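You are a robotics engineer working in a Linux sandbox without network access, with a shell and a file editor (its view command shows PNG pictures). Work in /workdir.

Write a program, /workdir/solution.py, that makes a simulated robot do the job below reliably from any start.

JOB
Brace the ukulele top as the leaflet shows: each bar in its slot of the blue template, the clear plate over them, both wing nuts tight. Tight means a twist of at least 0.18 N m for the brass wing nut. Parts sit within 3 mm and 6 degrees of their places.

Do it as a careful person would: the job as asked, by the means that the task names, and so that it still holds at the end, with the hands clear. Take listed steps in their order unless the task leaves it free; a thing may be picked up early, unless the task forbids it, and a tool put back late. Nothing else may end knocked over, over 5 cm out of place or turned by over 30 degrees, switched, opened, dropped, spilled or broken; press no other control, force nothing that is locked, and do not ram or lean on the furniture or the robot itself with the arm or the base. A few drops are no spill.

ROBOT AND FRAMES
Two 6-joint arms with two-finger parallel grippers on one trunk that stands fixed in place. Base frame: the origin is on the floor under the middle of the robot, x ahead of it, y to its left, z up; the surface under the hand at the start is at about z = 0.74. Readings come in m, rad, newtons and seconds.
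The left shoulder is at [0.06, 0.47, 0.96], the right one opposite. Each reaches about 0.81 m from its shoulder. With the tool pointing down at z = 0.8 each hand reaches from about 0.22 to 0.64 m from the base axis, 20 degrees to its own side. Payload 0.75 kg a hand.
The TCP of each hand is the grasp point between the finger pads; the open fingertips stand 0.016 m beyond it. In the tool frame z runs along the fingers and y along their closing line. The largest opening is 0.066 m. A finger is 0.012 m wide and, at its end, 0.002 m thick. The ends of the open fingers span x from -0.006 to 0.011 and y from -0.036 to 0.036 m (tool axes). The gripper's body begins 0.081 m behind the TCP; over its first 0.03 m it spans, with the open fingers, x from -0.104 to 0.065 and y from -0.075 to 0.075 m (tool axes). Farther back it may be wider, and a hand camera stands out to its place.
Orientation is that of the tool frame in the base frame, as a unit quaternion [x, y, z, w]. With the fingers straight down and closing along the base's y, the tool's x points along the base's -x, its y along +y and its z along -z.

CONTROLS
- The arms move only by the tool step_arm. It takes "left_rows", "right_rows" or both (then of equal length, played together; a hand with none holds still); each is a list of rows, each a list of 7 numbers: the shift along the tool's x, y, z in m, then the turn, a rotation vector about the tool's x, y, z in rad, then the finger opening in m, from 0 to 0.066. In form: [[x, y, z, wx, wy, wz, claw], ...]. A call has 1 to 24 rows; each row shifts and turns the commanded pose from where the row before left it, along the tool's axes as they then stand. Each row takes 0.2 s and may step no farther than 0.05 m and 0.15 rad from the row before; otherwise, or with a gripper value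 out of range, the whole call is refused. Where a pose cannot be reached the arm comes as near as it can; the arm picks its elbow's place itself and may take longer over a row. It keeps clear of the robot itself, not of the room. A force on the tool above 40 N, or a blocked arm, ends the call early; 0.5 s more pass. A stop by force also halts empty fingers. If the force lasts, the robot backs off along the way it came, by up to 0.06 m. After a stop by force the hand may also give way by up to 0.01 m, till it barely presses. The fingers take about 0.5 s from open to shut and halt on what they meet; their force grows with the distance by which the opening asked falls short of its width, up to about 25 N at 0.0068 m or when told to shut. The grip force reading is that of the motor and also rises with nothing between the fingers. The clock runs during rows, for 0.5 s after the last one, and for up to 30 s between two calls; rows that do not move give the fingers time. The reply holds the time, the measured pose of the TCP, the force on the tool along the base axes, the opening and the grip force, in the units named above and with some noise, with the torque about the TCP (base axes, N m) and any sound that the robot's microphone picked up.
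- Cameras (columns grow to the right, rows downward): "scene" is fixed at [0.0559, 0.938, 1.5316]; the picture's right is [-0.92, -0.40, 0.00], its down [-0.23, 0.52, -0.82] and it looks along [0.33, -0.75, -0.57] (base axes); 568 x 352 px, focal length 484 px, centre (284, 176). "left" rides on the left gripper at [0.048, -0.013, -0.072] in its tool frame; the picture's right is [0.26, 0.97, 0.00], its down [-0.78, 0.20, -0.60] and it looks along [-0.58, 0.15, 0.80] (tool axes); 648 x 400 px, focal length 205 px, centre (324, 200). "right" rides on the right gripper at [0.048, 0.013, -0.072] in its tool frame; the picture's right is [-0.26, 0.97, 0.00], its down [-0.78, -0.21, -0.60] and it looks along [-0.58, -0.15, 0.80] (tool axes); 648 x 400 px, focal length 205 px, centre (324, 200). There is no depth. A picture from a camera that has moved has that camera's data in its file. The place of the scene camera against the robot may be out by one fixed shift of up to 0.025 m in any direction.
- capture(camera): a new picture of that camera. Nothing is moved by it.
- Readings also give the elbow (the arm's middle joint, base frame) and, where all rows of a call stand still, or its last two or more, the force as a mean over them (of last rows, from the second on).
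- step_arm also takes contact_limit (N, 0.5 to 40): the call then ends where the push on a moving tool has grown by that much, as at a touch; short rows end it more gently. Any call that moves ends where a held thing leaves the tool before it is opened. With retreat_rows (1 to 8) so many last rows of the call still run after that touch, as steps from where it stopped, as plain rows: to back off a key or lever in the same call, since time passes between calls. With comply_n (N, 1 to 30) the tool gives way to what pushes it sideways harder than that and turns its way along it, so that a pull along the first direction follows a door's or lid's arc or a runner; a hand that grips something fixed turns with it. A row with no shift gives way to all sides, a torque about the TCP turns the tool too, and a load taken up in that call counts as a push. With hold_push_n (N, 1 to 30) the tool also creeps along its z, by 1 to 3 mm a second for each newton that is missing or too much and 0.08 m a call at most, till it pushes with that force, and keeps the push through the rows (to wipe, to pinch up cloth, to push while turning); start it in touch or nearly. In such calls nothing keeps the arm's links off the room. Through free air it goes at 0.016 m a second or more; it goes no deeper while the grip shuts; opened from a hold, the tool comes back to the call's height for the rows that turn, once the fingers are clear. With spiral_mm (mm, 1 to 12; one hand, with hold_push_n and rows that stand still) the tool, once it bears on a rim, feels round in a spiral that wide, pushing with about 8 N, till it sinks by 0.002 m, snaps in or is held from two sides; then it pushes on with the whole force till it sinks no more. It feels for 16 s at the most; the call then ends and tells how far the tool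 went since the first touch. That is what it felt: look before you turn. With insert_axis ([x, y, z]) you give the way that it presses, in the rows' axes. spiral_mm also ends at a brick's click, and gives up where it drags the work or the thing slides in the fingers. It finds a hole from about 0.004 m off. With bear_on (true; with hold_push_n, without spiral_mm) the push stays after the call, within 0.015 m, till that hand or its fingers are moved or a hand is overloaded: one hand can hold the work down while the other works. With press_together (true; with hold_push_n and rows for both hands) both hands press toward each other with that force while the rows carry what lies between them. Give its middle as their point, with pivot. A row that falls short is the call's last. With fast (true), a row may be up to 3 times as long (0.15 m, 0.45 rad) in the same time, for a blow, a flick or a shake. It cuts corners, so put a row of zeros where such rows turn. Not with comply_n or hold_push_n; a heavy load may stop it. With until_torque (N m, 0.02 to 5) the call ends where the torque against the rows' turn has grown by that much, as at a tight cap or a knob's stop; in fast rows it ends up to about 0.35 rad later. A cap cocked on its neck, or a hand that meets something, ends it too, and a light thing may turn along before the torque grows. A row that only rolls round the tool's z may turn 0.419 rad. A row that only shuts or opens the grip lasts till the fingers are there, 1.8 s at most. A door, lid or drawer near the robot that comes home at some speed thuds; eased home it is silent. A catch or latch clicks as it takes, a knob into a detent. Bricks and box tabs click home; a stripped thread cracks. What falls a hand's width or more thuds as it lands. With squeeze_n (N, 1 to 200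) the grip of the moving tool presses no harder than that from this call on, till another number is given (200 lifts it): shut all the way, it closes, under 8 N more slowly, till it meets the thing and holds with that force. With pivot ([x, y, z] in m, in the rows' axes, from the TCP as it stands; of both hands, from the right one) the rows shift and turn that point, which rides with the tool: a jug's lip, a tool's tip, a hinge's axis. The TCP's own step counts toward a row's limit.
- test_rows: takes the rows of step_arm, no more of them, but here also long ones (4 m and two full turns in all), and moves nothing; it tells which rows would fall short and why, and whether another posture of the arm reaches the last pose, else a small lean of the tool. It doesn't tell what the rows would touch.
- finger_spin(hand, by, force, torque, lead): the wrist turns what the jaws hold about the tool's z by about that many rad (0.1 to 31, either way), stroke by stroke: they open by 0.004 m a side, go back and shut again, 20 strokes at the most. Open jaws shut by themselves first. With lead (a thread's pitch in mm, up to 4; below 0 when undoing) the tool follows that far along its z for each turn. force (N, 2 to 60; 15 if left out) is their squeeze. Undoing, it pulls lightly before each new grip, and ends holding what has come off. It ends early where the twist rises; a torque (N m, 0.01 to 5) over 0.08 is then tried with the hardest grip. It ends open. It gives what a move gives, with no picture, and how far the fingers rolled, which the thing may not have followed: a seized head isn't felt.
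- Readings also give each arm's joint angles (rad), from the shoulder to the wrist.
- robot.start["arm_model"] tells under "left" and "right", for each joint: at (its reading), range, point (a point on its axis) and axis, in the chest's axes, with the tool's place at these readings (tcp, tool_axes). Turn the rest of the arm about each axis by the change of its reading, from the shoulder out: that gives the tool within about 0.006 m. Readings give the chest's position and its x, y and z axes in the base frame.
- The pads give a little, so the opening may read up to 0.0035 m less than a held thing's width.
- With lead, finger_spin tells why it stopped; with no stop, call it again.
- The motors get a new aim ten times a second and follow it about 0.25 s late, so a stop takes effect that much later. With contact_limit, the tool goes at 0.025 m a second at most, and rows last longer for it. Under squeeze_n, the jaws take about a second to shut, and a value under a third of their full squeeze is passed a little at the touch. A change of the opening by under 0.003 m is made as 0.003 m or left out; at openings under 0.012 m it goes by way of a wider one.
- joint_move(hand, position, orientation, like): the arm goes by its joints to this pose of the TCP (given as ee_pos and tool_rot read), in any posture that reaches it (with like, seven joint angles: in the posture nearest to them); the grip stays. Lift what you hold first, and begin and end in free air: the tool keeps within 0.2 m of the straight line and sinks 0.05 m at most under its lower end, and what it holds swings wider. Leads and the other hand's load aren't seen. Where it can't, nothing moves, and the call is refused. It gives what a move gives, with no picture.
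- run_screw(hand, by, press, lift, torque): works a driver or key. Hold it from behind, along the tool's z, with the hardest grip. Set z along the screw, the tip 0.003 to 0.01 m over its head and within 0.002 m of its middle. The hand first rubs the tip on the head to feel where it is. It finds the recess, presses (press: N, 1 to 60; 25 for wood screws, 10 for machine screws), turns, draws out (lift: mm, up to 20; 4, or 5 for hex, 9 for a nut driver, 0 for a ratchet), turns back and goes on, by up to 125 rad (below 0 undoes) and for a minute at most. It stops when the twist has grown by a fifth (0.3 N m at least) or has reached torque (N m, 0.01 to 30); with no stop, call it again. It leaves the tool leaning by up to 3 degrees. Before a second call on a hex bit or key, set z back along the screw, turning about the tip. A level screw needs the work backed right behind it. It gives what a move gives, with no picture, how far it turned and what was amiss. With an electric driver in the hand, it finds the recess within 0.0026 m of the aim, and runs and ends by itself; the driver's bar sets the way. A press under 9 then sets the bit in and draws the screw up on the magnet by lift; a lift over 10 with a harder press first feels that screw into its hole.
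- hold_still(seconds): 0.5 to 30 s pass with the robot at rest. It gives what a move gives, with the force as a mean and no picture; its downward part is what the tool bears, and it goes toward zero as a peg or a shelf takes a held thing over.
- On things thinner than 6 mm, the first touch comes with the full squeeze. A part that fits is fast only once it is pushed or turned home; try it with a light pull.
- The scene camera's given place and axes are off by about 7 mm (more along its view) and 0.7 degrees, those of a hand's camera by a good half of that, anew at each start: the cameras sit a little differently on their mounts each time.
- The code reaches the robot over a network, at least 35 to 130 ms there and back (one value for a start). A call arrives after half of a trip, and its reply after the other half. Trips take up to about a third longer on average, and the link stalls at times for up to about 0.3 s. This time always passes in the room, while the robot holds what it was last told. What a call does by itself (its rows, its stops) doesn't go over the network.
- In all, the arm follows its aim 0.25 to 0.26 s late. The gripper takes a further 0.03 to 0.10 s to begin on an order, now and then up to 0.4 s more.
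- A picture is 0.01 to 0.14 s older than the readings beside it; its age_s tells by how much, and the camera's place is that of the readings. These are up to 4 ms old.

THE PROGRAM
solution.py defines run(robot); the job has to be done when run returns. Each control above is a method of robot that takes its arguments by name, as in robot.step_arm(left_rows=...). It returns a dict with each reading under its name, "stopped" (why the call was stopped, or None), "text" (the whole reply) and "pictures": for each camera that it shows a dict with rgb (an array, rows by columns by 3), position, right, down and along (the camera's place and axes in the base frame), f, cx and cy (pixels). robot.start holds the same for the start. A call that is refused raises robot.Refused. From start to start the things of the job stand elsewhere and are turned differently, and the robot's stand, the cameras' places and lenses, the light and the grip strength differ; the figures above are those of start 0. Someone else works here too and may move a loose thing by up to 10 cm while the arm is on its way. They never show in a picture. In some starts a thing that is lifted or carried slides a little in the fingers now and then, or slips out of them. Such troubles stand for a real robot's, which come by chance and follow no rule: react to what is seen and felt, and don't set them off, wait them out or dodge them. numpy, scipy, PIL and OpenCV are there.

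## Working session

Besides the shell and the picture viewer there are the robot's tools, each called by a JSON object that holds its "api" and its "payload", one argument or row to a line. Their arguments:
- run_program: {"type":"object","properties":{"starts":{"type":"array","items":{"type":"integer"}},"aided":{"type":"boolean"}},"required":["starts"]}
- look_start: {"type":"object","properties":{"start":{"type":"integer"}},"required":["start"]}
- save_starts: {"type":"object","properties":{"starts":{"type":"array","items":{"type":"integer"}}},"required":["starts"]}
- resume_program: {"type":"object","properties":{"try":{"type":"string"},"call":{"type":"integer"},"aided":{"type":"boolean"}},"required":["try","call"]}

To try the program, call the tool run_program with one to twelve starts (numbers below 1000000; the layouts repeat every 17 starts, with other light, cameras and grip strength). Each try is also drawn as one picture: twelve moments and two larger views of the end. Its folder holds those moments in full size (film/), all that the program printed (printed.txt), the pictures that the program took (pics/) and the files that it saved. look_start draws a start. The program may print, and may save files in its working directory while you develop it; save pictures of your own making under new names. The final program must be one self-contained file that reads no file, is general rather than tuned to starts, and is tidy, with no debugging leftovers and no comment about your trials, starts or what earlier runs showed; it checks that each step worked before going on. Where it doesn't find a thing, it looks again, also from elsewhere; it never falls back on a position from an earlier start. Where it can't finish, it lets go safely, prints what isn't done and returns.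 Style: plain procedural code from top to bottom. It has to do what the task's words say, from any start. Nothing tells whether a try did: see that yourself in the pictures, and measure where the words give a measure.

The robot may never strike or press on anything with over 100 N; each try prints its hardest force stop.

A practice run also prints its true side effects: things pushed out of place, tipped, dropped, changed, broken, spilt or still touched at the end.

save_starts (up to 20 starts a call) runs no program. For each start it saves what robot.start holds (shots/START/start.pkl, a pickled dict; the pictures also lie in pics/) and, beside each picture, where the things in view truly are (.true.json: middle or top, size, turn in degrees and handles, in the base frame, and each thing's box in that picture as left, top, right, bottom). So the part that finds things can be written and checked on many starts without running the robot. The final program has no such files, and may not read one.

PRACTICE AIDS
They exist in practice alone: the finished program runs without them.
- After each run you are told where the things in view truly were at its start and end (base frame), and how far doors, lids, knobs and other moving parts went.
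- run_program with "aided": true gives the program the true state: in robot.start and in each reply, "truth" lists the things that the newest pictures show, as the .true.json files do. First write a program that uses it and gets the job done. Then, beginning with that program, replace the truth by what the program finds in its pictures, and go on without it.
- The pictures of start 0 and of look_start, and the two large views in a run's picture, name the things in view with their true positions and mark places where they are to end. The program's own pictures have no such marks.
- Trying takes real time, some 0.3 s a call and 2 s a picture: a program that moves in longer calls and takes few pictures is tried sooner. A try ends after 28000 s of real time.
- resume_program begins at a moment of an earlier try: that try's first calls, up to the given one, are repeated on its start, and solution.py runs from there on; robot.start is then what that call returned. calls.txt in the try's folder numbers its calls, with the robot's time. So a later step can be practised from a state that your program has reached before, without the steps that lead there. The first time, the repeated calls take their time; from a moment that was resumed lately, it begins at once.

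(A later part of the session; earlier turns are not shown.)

```bash
cd /workdir && cat src/20_sight.py src/25_shape.py
```

```text
# ---------------------------------------------------------------- the jig, and seeing it

BASE_SIZE = (0.200, 0.324)
# Slots: kind of bar, middle x and y in mm, direction in degrees, length and width in mm.
SLOTS = [("long cross bar", 0, -92.2, 0, 109.4, 10.2), ("short cross bar", 0, -18.2, 0, 85.4, 10.2),
         ("long brace", 0, 43.3, 90, 89.0, 8.2), ("long brace", 30.9, 42.3, 80, 89.0, 8.2),
         ("long brace", -30.9, 42.3, 100, 89.0, 8.2),
         ("short brace", 27.0, 105.7, -20, 43.3, 8.2), ("short brace", -27.0, 105.7, 20, 43.3, 8.2)]
SOUND_HOLE = (-55.2, 24.8)                  # y and radius in mm
# Distance of the template's outline from the middle in mm, every 7.5 degrees from -y round to +y.
OUTLINE = [125.4, 125.5, 125.6, 123.5, 116.4, 104.4, 87.9, 72.2, 62.8, 58.3, 57.2, 58.2, 61.5,
           67.2, 75.9, 86.9, 99.1, 109.8, 117.8, 122.3, 124.6, 125.2, 124.8, 124.0, 123.6]


def rectangle_edges(x, y, heading, length, width, spacing):
    """Points along a rectangle, with their outward normals."""
    points, normals = [], []
    for quarter, (half, across) in enumerate([(length / 2, width / 2), (width / 2, length / 2)] * 2):
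        axes = about_z(heading + quarter * np.pi / 2)
        span = max(across - 3 * MM, 0.2 * across)
        for t in np.linspace(-span, span, max(2, int(2 * span / spacing) + 1)):
            points.append(np.array([x, y, 0]) + axes @ [half, t, 0])
            normals.append(axes[:, 0])
    return np.array(points), np.array(normals)


def jig_edges():
    """Edge points, normals (out of the blue, or of the base) and owner: a slot's number,
    -1 for the template's other edges, -2 for the base."""
    parts = []
    for number, (_, x, y, heading, length, width) in enumerate(SLOTS):
        points, normals = rectangle_edges(x * MM, y * MM, heading * DEG, length * MM, width * MM, 6 * MM)
        parts.append((points + TEMPLATE_TOP * UP, -normals, number))
    a = np.arange(0, 360, 12) * DEG
    ray = np.c_[np.cos(a), np.sin(a), 0 * a]
    parts.append((ray * SOUND_HOLE[1] * MM + [0, SOUND_HOLE[0] * MM, TEMPLATE_TOP], -ray, -1))
    radius = CubicSpline(np.linspace(-90, 90, len(OUTLINE)) * DEG, np.array(OUTLINE) * MM, bc_type="clamped")
    a = np.arange(-88.75, 90, 2.5) * DEG
    ray = np.c_[np.cos(a), np.sin(a), 0 * a]
    normals = unit(ray * radius(a)[:, None] - np.cross(UP, ray) * radius(a, 1)[:, None])
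    for mirror in ([1, 1, 1], [-1, 1, 1]):
        parts.append((ray * radius(a)[:, None] * mirror + TEMPLATE_TOP * UP, normals * mirror, -1))
    points, normals = rectangle_edges(0, 0, 0, *BASE_SIZE, 8 * MM)
    parts.append((points + BASE_TOP * UP, normals, -2))
    return (np.vstack([p for p, _, _ in parts]), np.vstack([n for _, n, _ in parts]),
            np.concatenate([[owner] * len(p) for p, _, owner in parts]))


JIG_POINTS, JIG_NORMALS, JIG_OWNER = jig_edges()


def project(view, points, camera=None):
    position, axes = camera or view["camera"]
    local = (points - position) @ axes
    return local[..., :2] / np.maximum(local[..., 2:], 1e-4) * view["f"] + view["centre"]


def rays(view, pixels):
    local = np.concatenate([(pixels - view["centre"]) / view["f"], np.ones(pixels.shape[:-1] + (1,))], -1)
    return local @ view["camera"][1].T


def sample(image, pixels, method=cv2.INTER_LINEAR):
    """The image's values at these pixel positions; zero outside it."""
    flat = np.clip(pixels, -9, 3000).astype(np.float32).reshape(-1, 2)
    padded = np.vstack([flat, np.zeros((-len(flat) % 512 or 512, 2), np.float32)]).reshape(-1, 512, 2)
    values = cv2.remap(image, padded, None, method)
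    return values.reshape((-1,) + image.shape[2:])[:len(flat)].reshape(pixels.shape[:-1] + image.shape[2:])


def level_grid(xs, ys, z):
    return np.stack([*np.meshgrid(xs, ys, indexing="ij"), np.full((len(xs), len(ys)), z)], -1)


def picture_normals(view, points, tangents, outward):
    """Where edge points show in the picture, and the edges' outward normals there."""
    pixels = project(view, points)
    along = unit(project(view, points + 1e-4 * tangents) - pixels)
    normals = np.c_[along[:, 1], -along[:, 0]]
    sign = np.sign(((project(view, points + 1e-4 * outward) - pixels) * normals).sum(1))
    return pixels, normals * sign[:, None]


def peak(values, index):
    """Sub-sample position of each row's peak at the given index."""
    rows, index = np.arange(len(values)), np.clip(index, 1, values.shape[1] - 2)
    before, at, after = values[rows, index - 1], values[rows, index], values[rows, index + 1]
    return index + np.clip(0.5 * (before - after) / np.minimum(before - 2 * at + after, -1e-9), -0.5, 0.5)


def tint_gate(rise):
    """How well an edge suits a body, by how much the tint rises on leaving the body."""
    return np.clip(0.4 + rise / 0.25, 0.2, 1)


def find_edges(view, pixels, normals, tint, span):
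    """Look along each normal for a sharp edge across which the tint (weights on log colour) rises.
    Returns the edges' pixels and their merit, from 0 to 1."""
    steps = np.arange(-span - 3, span + 3.6, 1 / 3)
    spots = pixels[:, None] + normals[:, None] * steps[:, None]
    colours = np.maximum(sample(view["rgb"], spots, cv2.INTER_CUBIC), 0)
    slope = 3 * norm(ndimage.gaussian_filter1d(colours, 2, axis=1, order=1))
    shade = ndimage.uniform_filter1d((np.log(colours + 12) * tint[:, None]).sum(2), 5, axis=1)
    merit = slope / (slope + 0.06 * ndimage.uniform_filter1d(norm(colours), 15, axis=1) + 2.5)
    merit *= tint_gate(np.roll(shade, -9, 1) - np.roll(shade, 6, 1)) * (abs(steps) <= span)
    merit *= (slope >= np.roll(slope, 1, 1)) * (slope > np.roll(slope, -1, 1)) * (sample(view["clear"], spots) > 0.99)
    best = np.argmax(merit * np.exp(-0.35 * (steps / span) ** 2), 1)
    return pixels + normals * (steps[0] + peak(slope, best) / 3)[:, None], merit[np.arange(len(pixels)), best]


def robust_step(jacobian, misses, scale, stiffness, pull, trust=1.0):
    """The step that best removes the misses, with little heed to outliers. A prior of the given
    stiffness draws it toward pull. Returns it with its information matrix."""
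    step = np.zeros(jacobian.shape[1])
    for _ in range(5):
        weighted = jacobian * (trust / (scale ** 2 + (misses + jacobian @ step) ** 2))[:, None]
        information = weighted.T @ jacobian
        step = np.linalg.solve(information + stiffness, stiffness @ pull - weighted.T @ misses)
    return step, information


def edge_jacobian(view, points, normals, pivot):
    """How far edge points move along their picture normals when nudged about a pivot."""
    position, axes = view["camera"]
    local = (points - position) @ axes
    slope = np.c_[normals, -(normals * local[:, :2]).sum(1) / local[:, 2]] * view["f"] / local[:, 2:] @ axes.T
    return np.c_[slope, np.cross(points - pivot, slope)]


def track_jig(view, spans, spread):
    """Refine the view's camera pose on the jig's edges. Returns how many of them agree, what
    share of those in sight that is, and the information matrix."""
    start = view["camera"]
    stiffness = np.diag(1 / np.repeat(spread, 3) ** 2)
    for span in spans:
        position, axes = view["camera"]
        use = ((JIG_POINTS - position) @ axes[:, 2] > 0.02) & ~np.isin(JIG_OWNER, JOB["filled"])
        use &= (JIG_OWNER != -2) | (((position - JIG_POINTS) * JIG_NORMALS).sum(1) < 0)
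        use &= sample(view["clear"], project(view, JIG_POINTS)) > 0.99
        if use.sum() < 30:
            view["camera"] = start
            return 0, 0.0, np.zeros((6, 6))
        points, outward = JIG_POINTS[use], JIG_NORMALS[use]
        pixels, normals = picture_normals(view, points, np.cross(UP, outward), outward)
        tint = np.where((JIG_OWNER[use] == -2)[:, None], [-0.9, 0.9, 0], [0.4, 0, -0.4])
        found, strength = find_edges(view, pixels, normals, tint, span)
        seen = strength > 0.3
        misses = ((pixels - found) * normals).sum(1)[seen]
        jacobian = -edge_jacobian(view, points[seen], normals[seen], position)
        step, information = robust_step(jacobian, misses, max(0.35, span / 5), stiffness, difference(start, view["camera"]))
        view["camera"] = nudged(view["camera"], step)
    agree = int((abs(misses + jacobian @ step) < 0.7).sum())
    return agree, agree / use.sum(), information


def search_jig(view, reach):
    """Find the template within reach of the world's origin, for a roughly known camera pose."""
    cell = 2 * MM
    axis = np.arange(-reach - 0.16, reach + 0.16, cell)
    pixels = project(view, level_grid(axis, axis, TEMPLATE_TOP))
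    colours = sample(view["rgb"], pixels)
    warmth = np.log((colours[..., 0] + 12) / (colours[..., 2] + 12))
    valid = (sample(view["clear"], pixels) > 0.99) & (colours.max(2) > 30)
    slopes = [ndimage.gaussian_filter(warmth, 1.2, order=order) for order in ((1, 0), (0, 1))]
    gain = ndimage.binary_erosion(valid, iterations=2) / (np.hypot(*slopes) + 0.03)
    slopes = np.dstack([slope * gain for slope in slopes]).astype(np.float32)
    guesses = []
    for heading in np.arange(-30, 31, 4) * DEG:
        for scale in (0.95, 1.0, 1.05):
            blue, axes = JIG_OWNER > -2, about_z(heading)
            cells = np.round(scale * JIG_POINTS[blue] @ axes.T / cell).astype(int) + 80
            pattern = np.zeros((161, 161, 2), np.float32)
            pattern[cells[:, 0], cells[:, 1]] = (JIG_NORMALS[blue] @ axes.T)[:, :2]
            match = cv2.matchTemplate(slopes, pattern, cv2.TM_CCORR)
            i, j = np.unravel_index(match.argmax(), match.shape)
            guesses.append((match[i, j], heading, scale, np.array([axis[i + 80], axis[j + 80], TEMPLATE_TOP])))
    start, results = view["camera"], []
    for _, heading, scale, middle in sorted(guesses, key=lambda guess: -guess[0])[:4]:
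        back = about_z(-heading)
        view["camera"] = back @ (start[0] - middle) / scale + TEMPLATE_TOP * UP, back @ start[1]
        results.append((*track_jig(view, (8, 6, 6, 4, 4, 3, 2, 2), (0.03, 0.1)), view["camera"]))
    *best, view["camera"] = max(results, key=lambda result: result[0])
    return best


def camera_mount(hand, fit=None):
    return nudged(ARM[hand]["mount"], (ARM[hand]["fit"] if fit is None else fit)[MOUNT])


def camera_at(hand, q, fit=None):
    return compose(tool_at(hand, q, fit), camera_mount(hand, fit))


def calibrate(hand):
    """Fit the arm's errors to all its sightings of the jig and of its own fingertips."""
    arm = ARM[hand]

    def misses(scaled):
        fit = scaled * PRIOR
        parts = [weight @ difference(camera_at(hand, q, fit), seen) for q, seen, weight in arm["sightings"]]
        parts += [weight @ difference(camera_mount(hand, fit), seen) for seen, weight in arm["tips"]]
        return np.concatenate([scaled] + parts)

    arm["fit"] = least_squares(misses, arm["fit"] / PRIOR, loss="soft_l1", f_scale=2, max_nfev=8, xtol=1e-3).x * PRIOR


def make_view(hand, picture):
    """A hand camera's picture, with the camera's pose as the arm's readings give it."""
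    arm = ARM[hand]
    view = {"hand": hand, "rgb": np.asarray(picture["rgb"], np.float32), "f": picture["f"], "q": arm["q"],
            "centre": np.array([picture["cx"], picture["cy"]]) - 0.5, "gap": arm["gap"],
            "camera": camera_at(hand, arm["q"]), "fixed": False}
    view["clear"] = clear_of_fingers(view)
    return view


def look(hand):
    return make_view(hand, JOB["robot"].capture(camera=hand)["pictures"][hand])


def fix_on_jig(view, reach):
    """The camera's pose in the jig's frame and its information matrix, or None. The jig is
    searched for within reach if its edges are not where they were."""
    trial = {**view, "camera": compose(invert(JOB["place"]), view["camera"])}
    start = trial["camera"]
    agree, share, information = track_jig(trial, (6, 4, 3, 2, 2), (1.5 * MM, 0.25 * DEG))
    if (agree < 50 or share < 0.5) and reach:
        trial["camera"] = start
        agree, share, information = search_jig(trial, reach)
    return (trial["camera"], information) if agree >= 50 and share > 0.35 else None


def sight_jig(view, reach=0.03):
    """Where the jig stands as this hand sees it; None if it doesn't show. The jig lies loose
    on the board, so its known place follows."""
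    fix = fix_on_jig(view, reach)
    if fix is None:
        return None
    jig = compose(view["camera"], invert(fix[0]))
    place = jig[0] * [1, 1, 0], about_z(np.arctan2(jig[1][1, 0], jig[1][0, 0]))
    moved = compose(place, invert(JOB["place"]))
    for thing in JOB["things"]:
        if thing["done"]:
            thing["pose"] = compose(moved, thing["pose"])
    JOB["place"], ARM[view["hand"]]["jig"] = place, jig
    return jig


def outline(view, parts, pose, spacing):
    """Points along the silhouette of a body of convex parts, about spacing pixels apart.
    Returns them with their pixels and their outward normals in the picture."""
    hulls = []
    for part in parts:
        corners = carry(pose, part)
        pixels = project(view, corners)
        order = cv2.convexHull(pixels.astype(np.float32), returnPoints=False)[:, 0]
        sides = np.roll(pixels[order], -1, 0) - pixels[order]
        hulls.append((corners[order], pixels[order], norm(sides), unit(sides[:, ::-1] * [1, -1])))
    found = []
    for number, (corners, _, lengths, normals) in enumerate(hulls):
        ends = np.cumsum(np.minimum(lengths, 400))
        steps = np.arange(spacing / 2, ends[-1], spacing)
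        side = np.searchsorted(ends, steps)
        back = (ends[side] - steps) / np.minimum(lengths[side], 400)
        points = np.roll(corners, -1, 0)[side] * (1 - back[:, None]) + corners[side] * back[:, None]
        pixels, free = project(view, points), np.ones(len(side), bool)
        for other, (_, starts, _, walls) in enumerate(hulls):
            if other != number:
                free &= (pixels @ walls.T - (starts * walls).sum(1)).max(1) > 0.5
        found.append(np.c_[points, pixels, normals[side]][free])
    found = np.vstack(found)
    return found[:, :3], found[:, 3:5], found[:, 5:]


def outline_weights(parts, pose, points):
    """Weights that make each end of a body count as much as its middle."""
    along = (points - pose[0]) @ pose[1][:, 0]
    group = np.digitize(along, np.array([-1, 1]) * abs(max(part[:, 0].max() for part in parts) - 13 * MM))
    return 1 / (np.bincount(group)[group] + 2.0)


def fit_body(views, parts, pose, tint, spans, spread, slack=0.6 * MM, spacing=2.5):
    """Fit a body's silhouette to the edges in some views. spread is how far its pose may be out,
    as a matrix or along each axis; slack how far each camera may be.
    Returns the pose, the share of the outline in sight that agrees, and the information matrix."""
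    start, count = pose, len(views)
    stiffness = np.eye(6 + 2 * count)
    stiffness[:6, :6] = np.linalg.inv(spread) if np.ndim(spread) == 2 else np.diag(1 / np.square(spread))
    stiffness[6:, 6:] /= (slack * views[0]["f"] / norm(pose[0] - views[0]["camera"][0]) + 1e-3) ** 2
    shifts = np.zeros(2 * count)
    for span in spans:
        found = [np.zeros((0, 11 + 2 * count))]
        for number, view in enumerate(views):
            points, pixels, normals = outline(view, parts, pose, spacing)
            pixels = pixels + shifts[2 * number:2 * number + 2]
            use = sample(view["clear"], pixels) > 0.99
            if use.any():
                points, pixels, normals = points[use], pixels[use], normals[use]
                edges, merit = find_edges(view, pixels, normals, np.tile(tint, (len(pixels), 1)), span)
                jacobian = np.c_[edge_jacobian(view, points, normals, pose[0]), np.zeros((len(points), 2 * count))]
                jacobian[:, 6 + 2 * number:8 + 2 * number] = normals
                found.append(np.c_[points, merit, ((pixels - edges) * normals).sum(1), jacobian])
        found = np.vstack(found)
        points, merit, misses, rows = found[:, :3], found[:, 3], found[:, 4], found[:, 5:]
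        if (merit > 0.15).sum() < 8:
            return start, 0.0, np.zeros((6, 6))
        trust = np.clip((merit - 0.1) / 0.35, 0, 1)
        step, information = robust_step(rows, misses, max(0.4, span / 5), stiffness, np.r_[difference(start, pose), -shifts], trust)
        weights = outline_weights(parts, pose, points)
        pose, shifts = nudged(pose, step[:6]), shifts + step[6:]
    return pose, (trust * np.exp(-((misses + rows @ step) / 0.9) ** 2)) @ weights / weights.sum(), information[:6, :6]


def edge_maps(view, tint):
    """The picture's edges, as vectors at twice their angle, and its tint."""
    if "edges" not in view:
        smooth = cv2.GaussianBlur(view["rgb"], (0, 0), 1.0)
        down, right = np.gradient(smooth, axis=(0, 1))
        double = np.dstack([(right ** 2 - down ** 2).sum(2), 2 * (right * down).sum(2)])
        slope = np.sqrt(norm(double))
        view["edges"] = double / (slope * (slope + 0.06 * norm(smooth) + 2.5) + 1e-6)[..., None]
        view["logs"] = np.log(smooth + 12)
    return view["edges"], view["logs"] @ np.float32(tint)


def search_body(views, parts, poses, tint, shifts):
    """Try each pose at each shift. Returns (score, pose) for each pose's best shift, best first."""
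    maps, results = [edge_maps(view, tint) for view in views], []
    for pose in poses:
        total, seen = 0.0, 1e-9
        for view, (edges, shade) in zip(views, maps):
            points, _, normals = outline(view, parts, pose, 3.5)
            pixels = project(view, points + shifts[:, None])
            clear, weights = sample(view["clear"], pixels), outline_weights(parts, pose, points)
            double = np.c_[normals[:, 0] ** 2 - normals[:, 1] ** 2, 2 * normals.prod(1)]
            gate = tint_gate(sample(shade, pixels + 3 * normals) - sample(shade, pixels - 2 * normals))
            total = total + ((sample(edges, pixels) * double).sum(2) * gate * clear) @ weights
            seen = seen + (0.8 * clear + 0.2) @ weights
        best = np.argmax(total / seen)
        results.append(((total / seen)[best], shifted(pose, shifts[best])))
    return sorted(results, key=lambda result: -result[0])


def level_shifts(reach, step):
    axis = np.arange(-reach, reach + step / 2, step)
    return level_grid(axis, axis, 0.0).reshape(-1, 3)


def mask_of(view, parts, pose, margin):
    """1 where these convex parts cover the picture, or come within margin pixels of it."""
    mask = np.zeros(view["rgb"].shape[:2], np.uint8)
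    for part in parts:
        corners = np.clip(project(view, carry(pose, part)), -20000, 20000)
        cv2.fillConvexPoly(mask, cv2.convexHull(np.round(corners).astype(np.int32)), 1)
    return cv2.dilate(mask, cv2.getStructuringElement(cv2.MORPH_ELLIPSE, (2 * margin + 1,) * 2)).astype(np.float32)


def clear_of_fingers(view):
    own = {**view, "camera": camera_mount(view["hand"])}
    clear = 1 - mask_of(own, both_fingers([FINGER_END] + FINGER_ROOT, view["gap"]), HERE, 2)
    clear[:3] = clear[-3:] = clear[:, :3] = clear[:, -3:] = 0
    return clear


def find_fingertips(hand, views):
    """Tell from the fingertips' outline where the camera truly sits on the gripper."""
    arm = ARM[hand]
    mount, ends = arm["mount"], both_fingers([FINGER_END], views[0]["gap"])
    view = {**views[0], "rgb": np.max([view["rgb"] for view in views], 0), "camera": mount}
    points, _, normals = outline(view, ends, HERE, 2)
    points, normals = points[points[:, 2] > -0.01], normals[points[:, 2] > -0.01]
    light = np.log(view["rgb"].sum(2) + 40)
    slopes = np.dstack([ndimage.gaussian_filter(light, 1.5, order=order) for order in ((0, 1), (1, 0))])
    slopes /= norm(slopes)[..., None] + 0.06
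    axis = np.arange(-13.5, 14, 1.5) * MM
    shifts = np.stack(np.meshgrid(axis, axis, axis), -1).reshape(-1, 3)
    shift = shifts[(sample(slopes, project(view, points + shifts[:, None])) * normals).sum((1, 2)).argmax()]
    view["clear"] = mask_of(view, [points], (shift, np.eye(3)), 6)
    pose, share, information = fit_body([view], [end - mount[0] for end in ends], (mount[0] + shift, np.eye(3)),
                                           [0.33] * 3, (4, 3, 2, 2), PRIOR[MOUNT], slack=0, spacing=2)
    if share > 0.4:
        seen = compose((mount[0], np.eye(3)), compose(invert(pose), mount))
        spread = 4 * np.linalg.inv(information + np.diag(1 / (9 * PRIOR[MOUNT] ** 2))) + np.diag([0.2 * MM] * 3 + [0] * 3) ** 2
        arm["tips"] = [(seen, np.linalg.cholesky(np.linalg.inv(spread)).T)]
    return share
```

```bash
cd /workdir && cat src/27_find.py src/30_grasp.py src/80_setup.py dev/common.py dev/hook.py dev/exp7.py dev/all.py build.sh
```

```text
# ---------------------------------------------------------------- finding the parts

CELL = 1.5 * MM


def tint_of(kind):
    return (-0.7, -0.3, 1) if kind == "wing nut" else (-1.5, 1, 0.5)


def standout(views, tint, grid):
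    """How much warmer than its surroundings each point of a level grid looks, in all views at once."""
    total, least, weight = np.zeros(grid.shape[:2]), np.ones(grid.shape[:2]), np.full(grid.shape[:2], 1e-3)
    for view in views:
        pixels, ray = project(view, grid), view["camera"][0] - grid
        valid = (sample(view["clear"], pixels) > 0.99) & (ray[..., 2] > 0.45 * norm(ray)) & (norm(ray) < 0.36)
        if valid.any():
            shade = sample(edge_maps(view, tint)[1], pixels)
            shade = np.clip(np.where(valid, shade, np.median(shade[valid])) * 100 + 160, 0, 255).astype(np.uint8)
            warmer = np.clip((cv2.medianBlur(shade, 23) - shade.astype(float) - 2) / 18, 0, 1)
            share = valid * (0.2 * ray[..., 2] / norm(ray) ** 2) ** 2
            total, weight, least = total + share * warmer, weight + share, np.where(valid, np.minimum(least, warmer), least)
    return (total / weight * (0.6 + 0.4 * np.sqrt(least))).astype(np.float32)
# ---------------------------------------------------------------- taking hold

def is_bar(thing):
    return thing["kind"] not in ("plate", "wing nut")


def grip_at(point, up, across, lean):
    """Tool pose in a part's frame: fingertips at the point, closing along across, coming from up
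    and leaning about the closing line."""
    along = -turn(lean * across) @ up
    axes = np.c_[np.cross(across, along), across, along]
    return point - axes @ TIP, axes


def grips(kind, up):
    """Ways to hold a part from the side that faces along up (in its own frame): cost, grip, width."""
    half, found = HALF[kind], []
    if kind == "wing nut":
        side = unit(up * [0, 1, 1])
        for flip in (1, -1):
            for lean in np.arange(-48, 49, 8) * DEG:
                grip = grip_at(np.array([0, 0, 2.5 * MM]), side, np.array([flip, 0.0, 0]), lean)
                found.append((1 + abs(lean), shifted(grip, 3.5 * MM * grip[1][:, 2]), 2 * half[0]))
            if up[2] > 0.9:
                grip = grip_at(np.array([0, 0, -5.5 * MM]), UP, np.array([0.0, flip, 0]), 0)
                found.append((0, (grip[0] * UP, grip[1]), 2 * half[1]))
        return found
    face = 1 + int(abs(up[2]) > abs(up[1]))
    up = np.eye(3)[face] * np.sign(up[face])
    across = np.cross(up, [1, 0, 0])
    rise = 1.5 * MM if face == 1 else 4.5 * MM
    for offset in np.linspace(-1, 1, 9) * (half[0] - 11 * MM):
        for lean in np.arange(-42, 43, 7) * DEG:
            point = np.array([offset, 0, 0]) + up * (rise + 5 * MM * abs(np.sin(lean)) - half[face])
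            cost = 1.5 * lean ** 2 + (offset / (0.03 if kind == "plate" else 0.04)) ** 2
            found += [(cost, grip_at(point, up, flip * across, lean), 2 * half[3 - face]) for flip in (1, -1)]
    return found


def strain(hand, pose):
    """How awkward a pose is for an arm; infinite where it is out of reach."""
    q = joints_for(hand, pose)
    spare = np.minimum(q - JOINT_LOW, JOINT_HIGH - q)
    return np.inf if spare.min() < 0 else float(np.exp(-spare / 0.12).sum() + 0.1 * q[3] ** 2)


def hold_from_jaws(thing, hand, pose):
    """The grip that results when the jaws shut at this pose: they centre and square the part."""
    position, axes = compose(invert(pose), thing["pose"])
    shut = np.argmax(abs(axes[1]))
    axis = axes[:, shut] * np.sign(axes[1, shut])
    swing = turn(np.cross(axis, [0, 1, 0]) / np.sinc(np.arccos(min(axis[1], 1)) / np.pi))
    return invert((TIP + (swing @ (position - TIP)) * [1, 0, 1], swing @ axes))


def held_pose(thing):
    return compose(tool(thing["hand"]), invert(thing["grip"]))


def inspect_grip(thing, views):
    """Fit the held part's outline in the hand's own pictures. Returns the share that agrees."""
    own = [{**view, "camera": camera_mount(view["hand"])} for view in views]
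    spread = np.array([4 * MM, 0.4 * MM, 2.5 * MM, 1.5 * DEG, 0.6 * DEG, 0.7 * DEG]) * [1, 1, 0.3, 1, 1, 1]
    pose, share, information = fit_body(own, SHAPES[thing["kind"]], invert(thing["grip"]), tint_of(thing["kind"]), (8, 6, 4, 3, 2, 2), spread, slack=0.05 * MM)
    log("grip", thing["kind"], round(share, 2), difference(pose, invert(thing["grip"])) * 1000, np.sqrt(np.diag(np.linalg.inv(information + np.diag(1 / spread ** 2)))) * 1000)
    if share > 0.4:
        thing["grip"] = invert(pose)
    return share
# ---------------------------------------------------------------- getting ready

def begin(robot):
    JOB.clear()
    JOB.update(robot=robot, jig=(np.array([0.4, 0.0, 0.74]), np.eye(3)), place=HERE, filled=[], things=[])
    JOB["bottles"] = [(np.array([x, 0.34, 0]), s) for x, s in ((-0.03, [(23, 40), (15, 52)]), (0.045, [(14, 62), (7, 80)]), (0.115, [(11, 68), (6, 85)]), (0.19, [(19, 80), (10, 100)]))]
    for hand in HANDS:
        ARM[hand] = {"fit": np.zeros(len(PRIOR)), "sightings": [], "tips": [], "opening": WIDE, "jig": HERE}
    note(robot.start)
    for hand in HANDS:
        take_over(hand)
        picture = robot.start["pictures"][hand]
        axes = Rotation.from_matrix(np.array([picture["right"], picture["down"], picture["along"]]).T).as_matrix()
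        ARM[hand]["mount"] = compose(invert(ARM[hand]["command"]), (np.array(picture["position"]), axes))


def gaze(hand, target, distance, heading, pitch=0.0, roll=0.0, ahead=0.3):
    """Tool pose from which the camera has the target in the free part of its picture."""
    axes = about_z(heading) @ about_y(pitch) @ about_x(roll) @ DOWN
    sight = unit(np.array([-ahead, 0.1 * SIDE[hand], 1.0]))
    return target - axes @ (distance * sight + camera_mount(hand)[0]), axes


def locate_jig():
    best = None
    for hand in HANDS:
        view = make_view(hand, JOB["robot"].start["pictures"][hand])
        read = compose(JOB["jig"], view["camera"])
        agree, share, _ = search_jig(view, 0.25)
        if best is None or agree > best[0]:
            best = agree, compose(read, invert(view["camera"]))
    position, axes = best[1]
    JOB["jig"] = np.array([position[0], position[1], 0.74]), about_z(np.arctan2(axes[1, 0], axes[0, 0]))
    return best[0]


def bearing(hand, point):
    """Direction from the shoulder to a point of the world."""
    offset = point - carry(invert(JOB["jig"]), shoulder(hand))
    return np.arctan2(offset[1], offset[0])


def learn_arm(hand):
    """Look at the jig from postures far apart, and fit the arm's errors to what is seen."""
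    arm, cloud, solids = ARM[hand], hand_points(WIDE), obstacles()
    poses = [gaze(hand, 0.03 * UP, distance, bearing(hand, np.zeros(3)) + heading, pitch, roll)
             for distance in (0.19, 0.26) for heading in (-1.8, -0.9, 0, 0.9, 1.8)
             for pitch in (-0.4, 0, 0.35) for roll in (-0.45, 0, 0.45)]
    poses = [pose for pose in poses if reachable(hand, pose) and clearance(pose, cloud, solids) > 0.04]
    spread = np.array([joints_for(hand, pose) for pose in poses]) * [4, 3, 2, 1.5, 1.5, 0.6]
    order = [int(np.argmin(norm(spread - spread.mean(0))))]
    while len(order) < 13:
        order.append(int(np.argmax(np.min([norm(spread - spread[i]) for i in order], 0))))
    views = []
    for i in sorted(order[:8], key=lambda i: spread[i, 5]) + order[8:]:
        travel(hand, poses[i])
        views.append(look(hand))
        find_fingertips(hand, views)
        calibrate(hand)
        views[-1].update(camera=camera_at(hand, arm["q"]), clear=clear_of_fingers(views[-1]))
        trial = dict(views[-1])
        agree, share, information = search_jig(trial, 0.06) if len(arm["sightings"]) < 5 else track_jig(trial, (8, 6, 4, 3, 2, 2), (0.01, 0.03))
        log("calib", hand, agree, round(share, 2), difference(trial["camera"], views[-1]["camera"]) * 1000, len(arm["tips"]))
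        if agree >= 100 and share > 0.35:
            doubt = 6 * np.linalg.inv(information) + np.diag(np.repeat([0.35 * MM, 0.06 * DEG], 3) ** 2)
            arm["sightings"].append((arm["q"], trial["camera"], np.linalg.cholesky(np.linalg.inv(doubt)).T))
            calibrate(hand)
        if len(arm["sightings"]) >= 8:
            break
    for view in views:
        view["camera"] = camera_at(hand, view["q"])
    log("fit", hand, arm["fit"] * 1000)
    return views


def viewpoint(hand, target, distance, heading, sight=-UP, ahead=0.2):
    """A pose within reach and clear of things from which the target is seen, as nearly as may be
    along the given line of sight and with the hand turned to the given heading."""
    options = []
    for swing in (0, -0.4, 0.4, -0.8, 0.8, -1.3, 1.3, -2, 2):
        for pitch in np.arange(-0.9, 0.61, 0.15):
            for roll in np.arange(-0.75, 0.76, 0.25):
                for farther in (0, 0.03, 0.07):
                    pose = gaze(hand, target, distance + farther, heading + swing, pitch, roll, ahead)
                    seen = unit(target - carry(pose, ARM[hand]["mount"][0]))
                    options.append((norm(seen - sight) + 0.25 * abs(swing) + 5 * farther, pose))
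    cloud, solids = cloud_of(hand), obstacles()
    for _, pose in sorted(options, key=lambda option: option[0]):
        if reachable(hand, pose) and clearance(pose, cloud, solids) > 0.012:
            return pose
    return None


def look_at(hand, target, distance, heading, sight=-UP, ahead=0.2):
    pose = viewpoint(hand, np.asarray(target, float), distance, heading, sight, ahead)
    if pose is None:
        return None
    park(OTHER[hand])
    travel(hand, pose)
    return look(hand)


def true_things():
    T = {}
    JOB["things"] = []
    for x in {(x["name"], tuple(np.round(np.array(x["centre"]) / 0.004 + 0.37))): x for tr in [truths(JOB["robot"].start["truth"])] + [v["truth"] for v in DEV["views"]] for x in tr}.values():
        kind = {"brass wing nut": "wing nut", "clear clamping plate": "plate"}.get(x["name"], x["name"])
        if kind in SHAPES and not any(norm(np.array(x["centre"]) - DEV["origin"] - t["pose"][0]) < 0.01 for t in JOB["things"]):
            p = np.array(x["centre"]) - DEV["origin"] + (kind == "plate") * 4 * MM * UP + (x["tilt"] == 0) * 0.5 * MM * UP
            JOB["things"].append(dict(kind=kind, pose=(p, about_z(x["yaw"] * DEG)), hand=None, grip=None, done=False, tilt=x["tilt"]))

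def setup(robot, hands=("right", "left")):
    begin(robot); locate_jig(); true_things()
    for h in HANDS:
        p = (np.array([0.27, 0.44 * SIDE[h], 1.0]), DOWN)
        travel(h, compose(invert(JOB["jig"]), p))
        note(robot.joint_move(hand=h, position=list(map(float, p[0])), orientation=[0.0, 1.0, 0.0, 0.0]))
        take_over(h); ARM[h].update(command=p, goal=inverse(h, p))
    for h in hands:
        park(OTHER[h]); DEV["tag"] = "calib"; learn_arm(h); DEV["tag"] = "work"
    true_things(); mark("calibrated")

def slot_pose(n, end=1):
    _, x, y, heading, _, _ = SLOTS[n]
    return np.array([x * MM, y * MM, 36.4 * MM]), about_z(heading * DEG + (end < 0) * np.pi)

def simple_pick(h, thing, targets):
    opts = []
    for cost, grip, width in grips(thing["kind"], thing["pose"][1][2]):
        a = strain(h, compose(thing["pose"], grip))
        if a < np.inf:
            for t in targets:
                opts.append((cost + a + strain(h, compose(t, grip)), grip, width, t))
    cost, grip, width, t = min(opts, key=lambda o: o[0])
    log("plan", h, thing["kind"], cost, show(grip))
    opening = min(width + 0.016, WIDE)
    pose = compose(thing["pose"], grip)
    travel(h, shifted(pose, 0.035 * UP), opening)
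    v = look(h)
    spread = np.array([6 * MM, 6 * MM, 1 * MM, 1 * DEG, 1 * DEG, 6 * DEG])
    sc, p = search_body([v], SHAPES[thing["kind"]], [nudged(thing["pose"], np.r_[0, 0, 0, 0, 0, a * DEG]) for a in (-3, -1.5, 0, 1.5, 3)], tint_of(thing["kind"]), level_shifts(6 * MM, 0.75 * MM))[0]
    p, share, _ = fit_body([v], SHAPES[thing["kind"]], p, tint_of(thing["kind"]), (4, 3, 2, 2), spread, slack=0.1 * MM)
    log("hover", sc, show(p), share, true_near(thing["kind"], p[0]))
    if share > 0.4: thing["pose"] = p
    pose = compose(thing["pose"], grip)
    settle(h, shifted(pose, 0.014 * UP), tolerance=1.5 * MM)
    glide(h, pose, 0.003)
    log("at grasp", difference(pose, tool(h)) * 1000)
    set_fingers(h, 0)
    log("gap", ARM[h]["gap"] * 1000, width * 1000, difference(pose, tool(h)) * 1000)
    thing.update(hand=h, grip=hold_from_jaws(thing, h, tool(h)))
    glide(h, shifted(pose, 0.04 * UP), 0.008)
    v = look(h); inspect_grip(thing, [v])
    log("lifted", show(held_pose(thing)), true_near(thing["kind"], held_pose(thing)[0]), ARM[h]["gap"] * 1000)
    return t, v


# ---- dev hooks
import pickle, time, traceback, base64, zlib
DEV = {"views": [], "calls": [], "log": open("log.txt", "w"), "truth": None, "clock": 0, "seen": {}, "marks": {}, "base": 0}
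np.set_printoptions(linewidth=200, suppress=True, precision=2)
def log(*a):
    print(f"[{DEV['base'] + len(DEV['calls'])} {DEV['clock']:.0f}s]", *[round(float(x), 3) if isinstance(x, float) else x for x in a], file=DEV["log"], flush=True)
def mark(name=""):
    n = DEV["base"] + len(DEV["calls"])
    DEV["marks"][n] = pickle.dumps((n, ARM, {k: v for k, v in JOB.items() if k != "robot"}, DEV.get("origin"), DEV["seen"]))
    log("MARK", name)
def resumed(robot):
    if not STATE: return False
    n, a, j, DEV["origin"], DEV["seen"] = pickle.loads(zlib.decompress(base64.b64decode(STATE)))
    ARM.update(a); JOB.update(j); JOB["robot"] = robot; DEV["base"] = n
    return True
def truths(t):
    for x in t or []:
        if "size" in x and x["name"] == "bracing jig" and DEV.get("origin") is None: DEV["origin"] = np.array([*x["centre"][:2], 0.74])
    return [x for x in t or [] if "size" in x]
def true_near(kind, p):
    name = {"wing nut": "brass wing nut", "plate": "clear clamping plate"}.get(kind, kind)
    c = [(np.array(x["centre"]) - DEV["origin"], x["yaw"], x["tilt"]) for x in DEV["truth"] or [] if x["name"] == name]
    if not c: return None
    c = min(c, key=lambda x: norm(x[0] - p))
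    return f"({c[0][0]*1000:.0f},{c[0][1]*1000:.0f},{c[0][2]*1000:.0f} y{c[1]:.0f} T{c[2]})"
def show(pose):
    a = pose[1]
    return f"({pose[0][0]*1000:.1f},{pose[0][1]*1000:.1f},{pose[0][2]*1000:.1f} y{np.degrees(np.arctan2(a[1,0],a[0,0])):.1f} p{np.degrees(np.arcsin(a[2,0])):.1f} r{np.degrees(np.arctan2(a[2,1],a[2,2])):.1f})"
class Rec:
    def __init__(s, r): s.r = r; s.start = r.start; s.Refused = r.Refused; DEV["truth"] = truths(r.start.get("truth"))
    def __getattr__(s, n):
        def f(**k):
            try: o = getattr(s.r, n)(**k)
            except s.Refused as e:
                log("REFUSED", n, e); raise
            if o.get("truth") is not None: DEV["truth"] = truths(o["truth"])
            DEV["clock"] = o.get("clock", DEV["clock"])
            d = dict(o)
            if d.get("pictures"): d["pictures"] = {c: {**p, "rgb": cv2.imencode(".png", p["rgb"])[1]} for c, p in d["pictures"].items()}
            DEV["calls"].append((n, k, d))
            if o.get("stopped"): log("STOPPED", n, o["stopped"])
            extra = [l for l in o.get("text", "").split("\n") if not l.startswith(("clock", "left_", "right_", "chest", "left joints", "right joints"))]
            if extra and n != "capture": log("TEXT", n, " | ".join(extra)[:500])
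            return o
        return f
_look = look
def look(hand):
    v = _look(hand)
    DEV["views"].append({**{a: b for a, b in v.items() if a in ("hand", "f", "q", "centre", "gap", "camera")}, "call": len(DEV["calls"]) - 1, "n": DEV["base"] + len(DEV["calls"]), "tag": DEV.get("tag"),
                         "tools": {h: tool(h) for h in HANDS}, "gaps": {h: ARM[h]["gap"] for h in HANDS}, "mount": camera_mount(hand), "truth": DEV["truth"],
                         "things": [dict(t) for t in JOB["things"]], "place": JOB["place"], "filled": list(JOB["filled"])})
    return v
_run = run
def run(robot):
    t = time.time()
    try: _run(Rec(robot))
    except Exception:
        log(traceback.format_exc()); print(traceback.format_exc()[-400:])
    mark("end")
    log("real time", time.time() - t, "cpu", time.process_time())
    pickle.dump({"start": robot.start, "calls": DEV["calls"], "views": DEV["views"], "arm": ARM, "job": {k: v for k, v in JOB.items() if k != "robot"}, "marks": DEV["marks"], "origin": DEV.get("origin")}, open("rec.pkl", "wb"))
def run(robot):
    if not resumed(robot): setup(robot, ("left",))
    h = "left"; arm = ARM[h]
    variant = int(robot.start["pictures"]["left"]["rgb"].sum()) % 2
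    for n, (kind, *_) in enumerate(SLOTS):
        c = [t for t in JOB["things"] if t["kind"] == kind and t["tilt"] == 0 and not t["done"]]
        if not c: continue
        thing = min(c, key=lambda t: t["pose"][0][1])
        t, v = simple_pick(h, thing, [slot_pose(n, 1), slot_pose(n, -1)])
        travel(h, shifted(compose(t, thing["grip"]), 0.016 * t[1][:, 1] + 0.022 * UP))
        v = look(h); inspect_grip(thing, [v]); jig = sight_jig(v)
        slot = compose(jig, t); G = thing["grip"]
        end = np.sign(G[1][0, 0])
        def at(x, y, z, pitch=0.0, yaw=0.0):
            return compose(compose(slot, (np.array([end * x, y, z]) * MM, about_z(yaw) @ about_y(end * pitch))), G)
        def where():
            p = compose(invert(slot), compose(tool(h), invert(G))); return np.r_[p[0] * [end, 1, 1], turn_of(p[1]) * [1, end, 1]] * 1000
        def go(ps): follow(h, [joints_for(h, at(*p)) for p in ps]); log("   ", where(), arm["force"])
        def res(tag): look(h); log("RESULT", tag, variant, kind, where(), show(t), true_near(kind, t[0]), true_near("bracing jig", t[0]), round(arm["gap"] * 1000, 1))
        x0 = -1.5 * variant
        settle(h, at(x0, 0, 9), 0.008 * UP, 1.0 * MM, 4); log("   ", where())
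        go([(x0, 0, 7.5), (x0, 0, 6)])
        res("above")
        set_fingers(h, 2 * HALF[kind][1] + 0.7 * MM)
        res("caged")
        go([(x0, 0, 4), (x0, 0, 3)])
        if variant: go([(x, y, 2.5) for x, y in zip(np.linspace(-1.5, 3, 20), 3 * np.sin(np.arange(1, 21) * np.pi / 5))])
        else: go([(2 * np.sin(a / 2), 3 * np.sin(a), 2.5) for a in np.arange(1, 21) * np.pi / 5])
        res("swept")
        set_fingers(h, 2 * HALF[kind][1] + 8 * MM)
        thing.update(hand=None, done=True, pose=t); JOB["filled"].append(n)
        glide(h, shifted(at(0, 0, 0), 0.035 * UP), 0.008)
        res("free")
        mark("bar")
import os
os.environ['OMP_NUM_THREADS']='1'; os.environ['OPENBLAS_NUM_THREADS']='1'
exec(open('/workdir/dev/mont.py').read())
src(*sorted(glob.glob('/workdir/src/[0-8]*.py')))
def log(*a): print(*a)
def use(run):
    R=load(run+'/' if False else run); ARM.clear(); ARM.update(R['arm']); JOB.clear(); JOB.update(R['job']); return R
def surv(s):
    V,a,j,T=pickle.load(open(f'/workdir/dev/s{s}.pkl','rb')); ARM.clear(); ARM.update(a); JOB.clear(); JOB.update(j)
    for v in V: v['rgb']=v['rgb'].astype(np.float32); v['clear']=clear_of_fingers(v)
    return V,T
def draw(v,parts,pose,k=4,r=None,pts=None,col=(0,255,0)):
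    P,px,n=outline(v,parts,pose,2); c=px.mean(0); r=r or int(np.abs(px-c).max()+12)
    M=np.array([[k,0,k*(r-c[0])],[0,k,k*(r-c[1])]]); im=cv2.warpAffine(v['rgb'],M,(2*r*k,2*r*k),flags=cv2.INTER_CUBIC)
    for p in px: cv2.circle(im,tuple(np.round(M@[*p,1]).astype(int)),1,col,-1)
    for p in (pts if pts is not None else []): cv2.circle(im,tuple(np.round(M@[*p,1]).astype(int)),1,(255,0,255),-1)
    return im
#!/bin/sh
# usage: [FROM=run:call] build.sh main.py  (dev build with hooks)
cd /workdir && cat src/[0-8]*.py "$@" dev/hook.py > solution.py
python3 - >> solution.py <<'P'
import os,pickle,base64,zlib
f=os.environ.get('FROM'); s=''
if f:
    r,n=f.split(':'); s=base64.b64encode(zlib.compress(pickle.load(open(f'/workdir/runs/{r}/rec.pkl','rb'))['marks'][int(n)])).decode()
print(f'STATE = "{s}"')
P
python3 -m py_compile solution.py && wc -l solution.py
```

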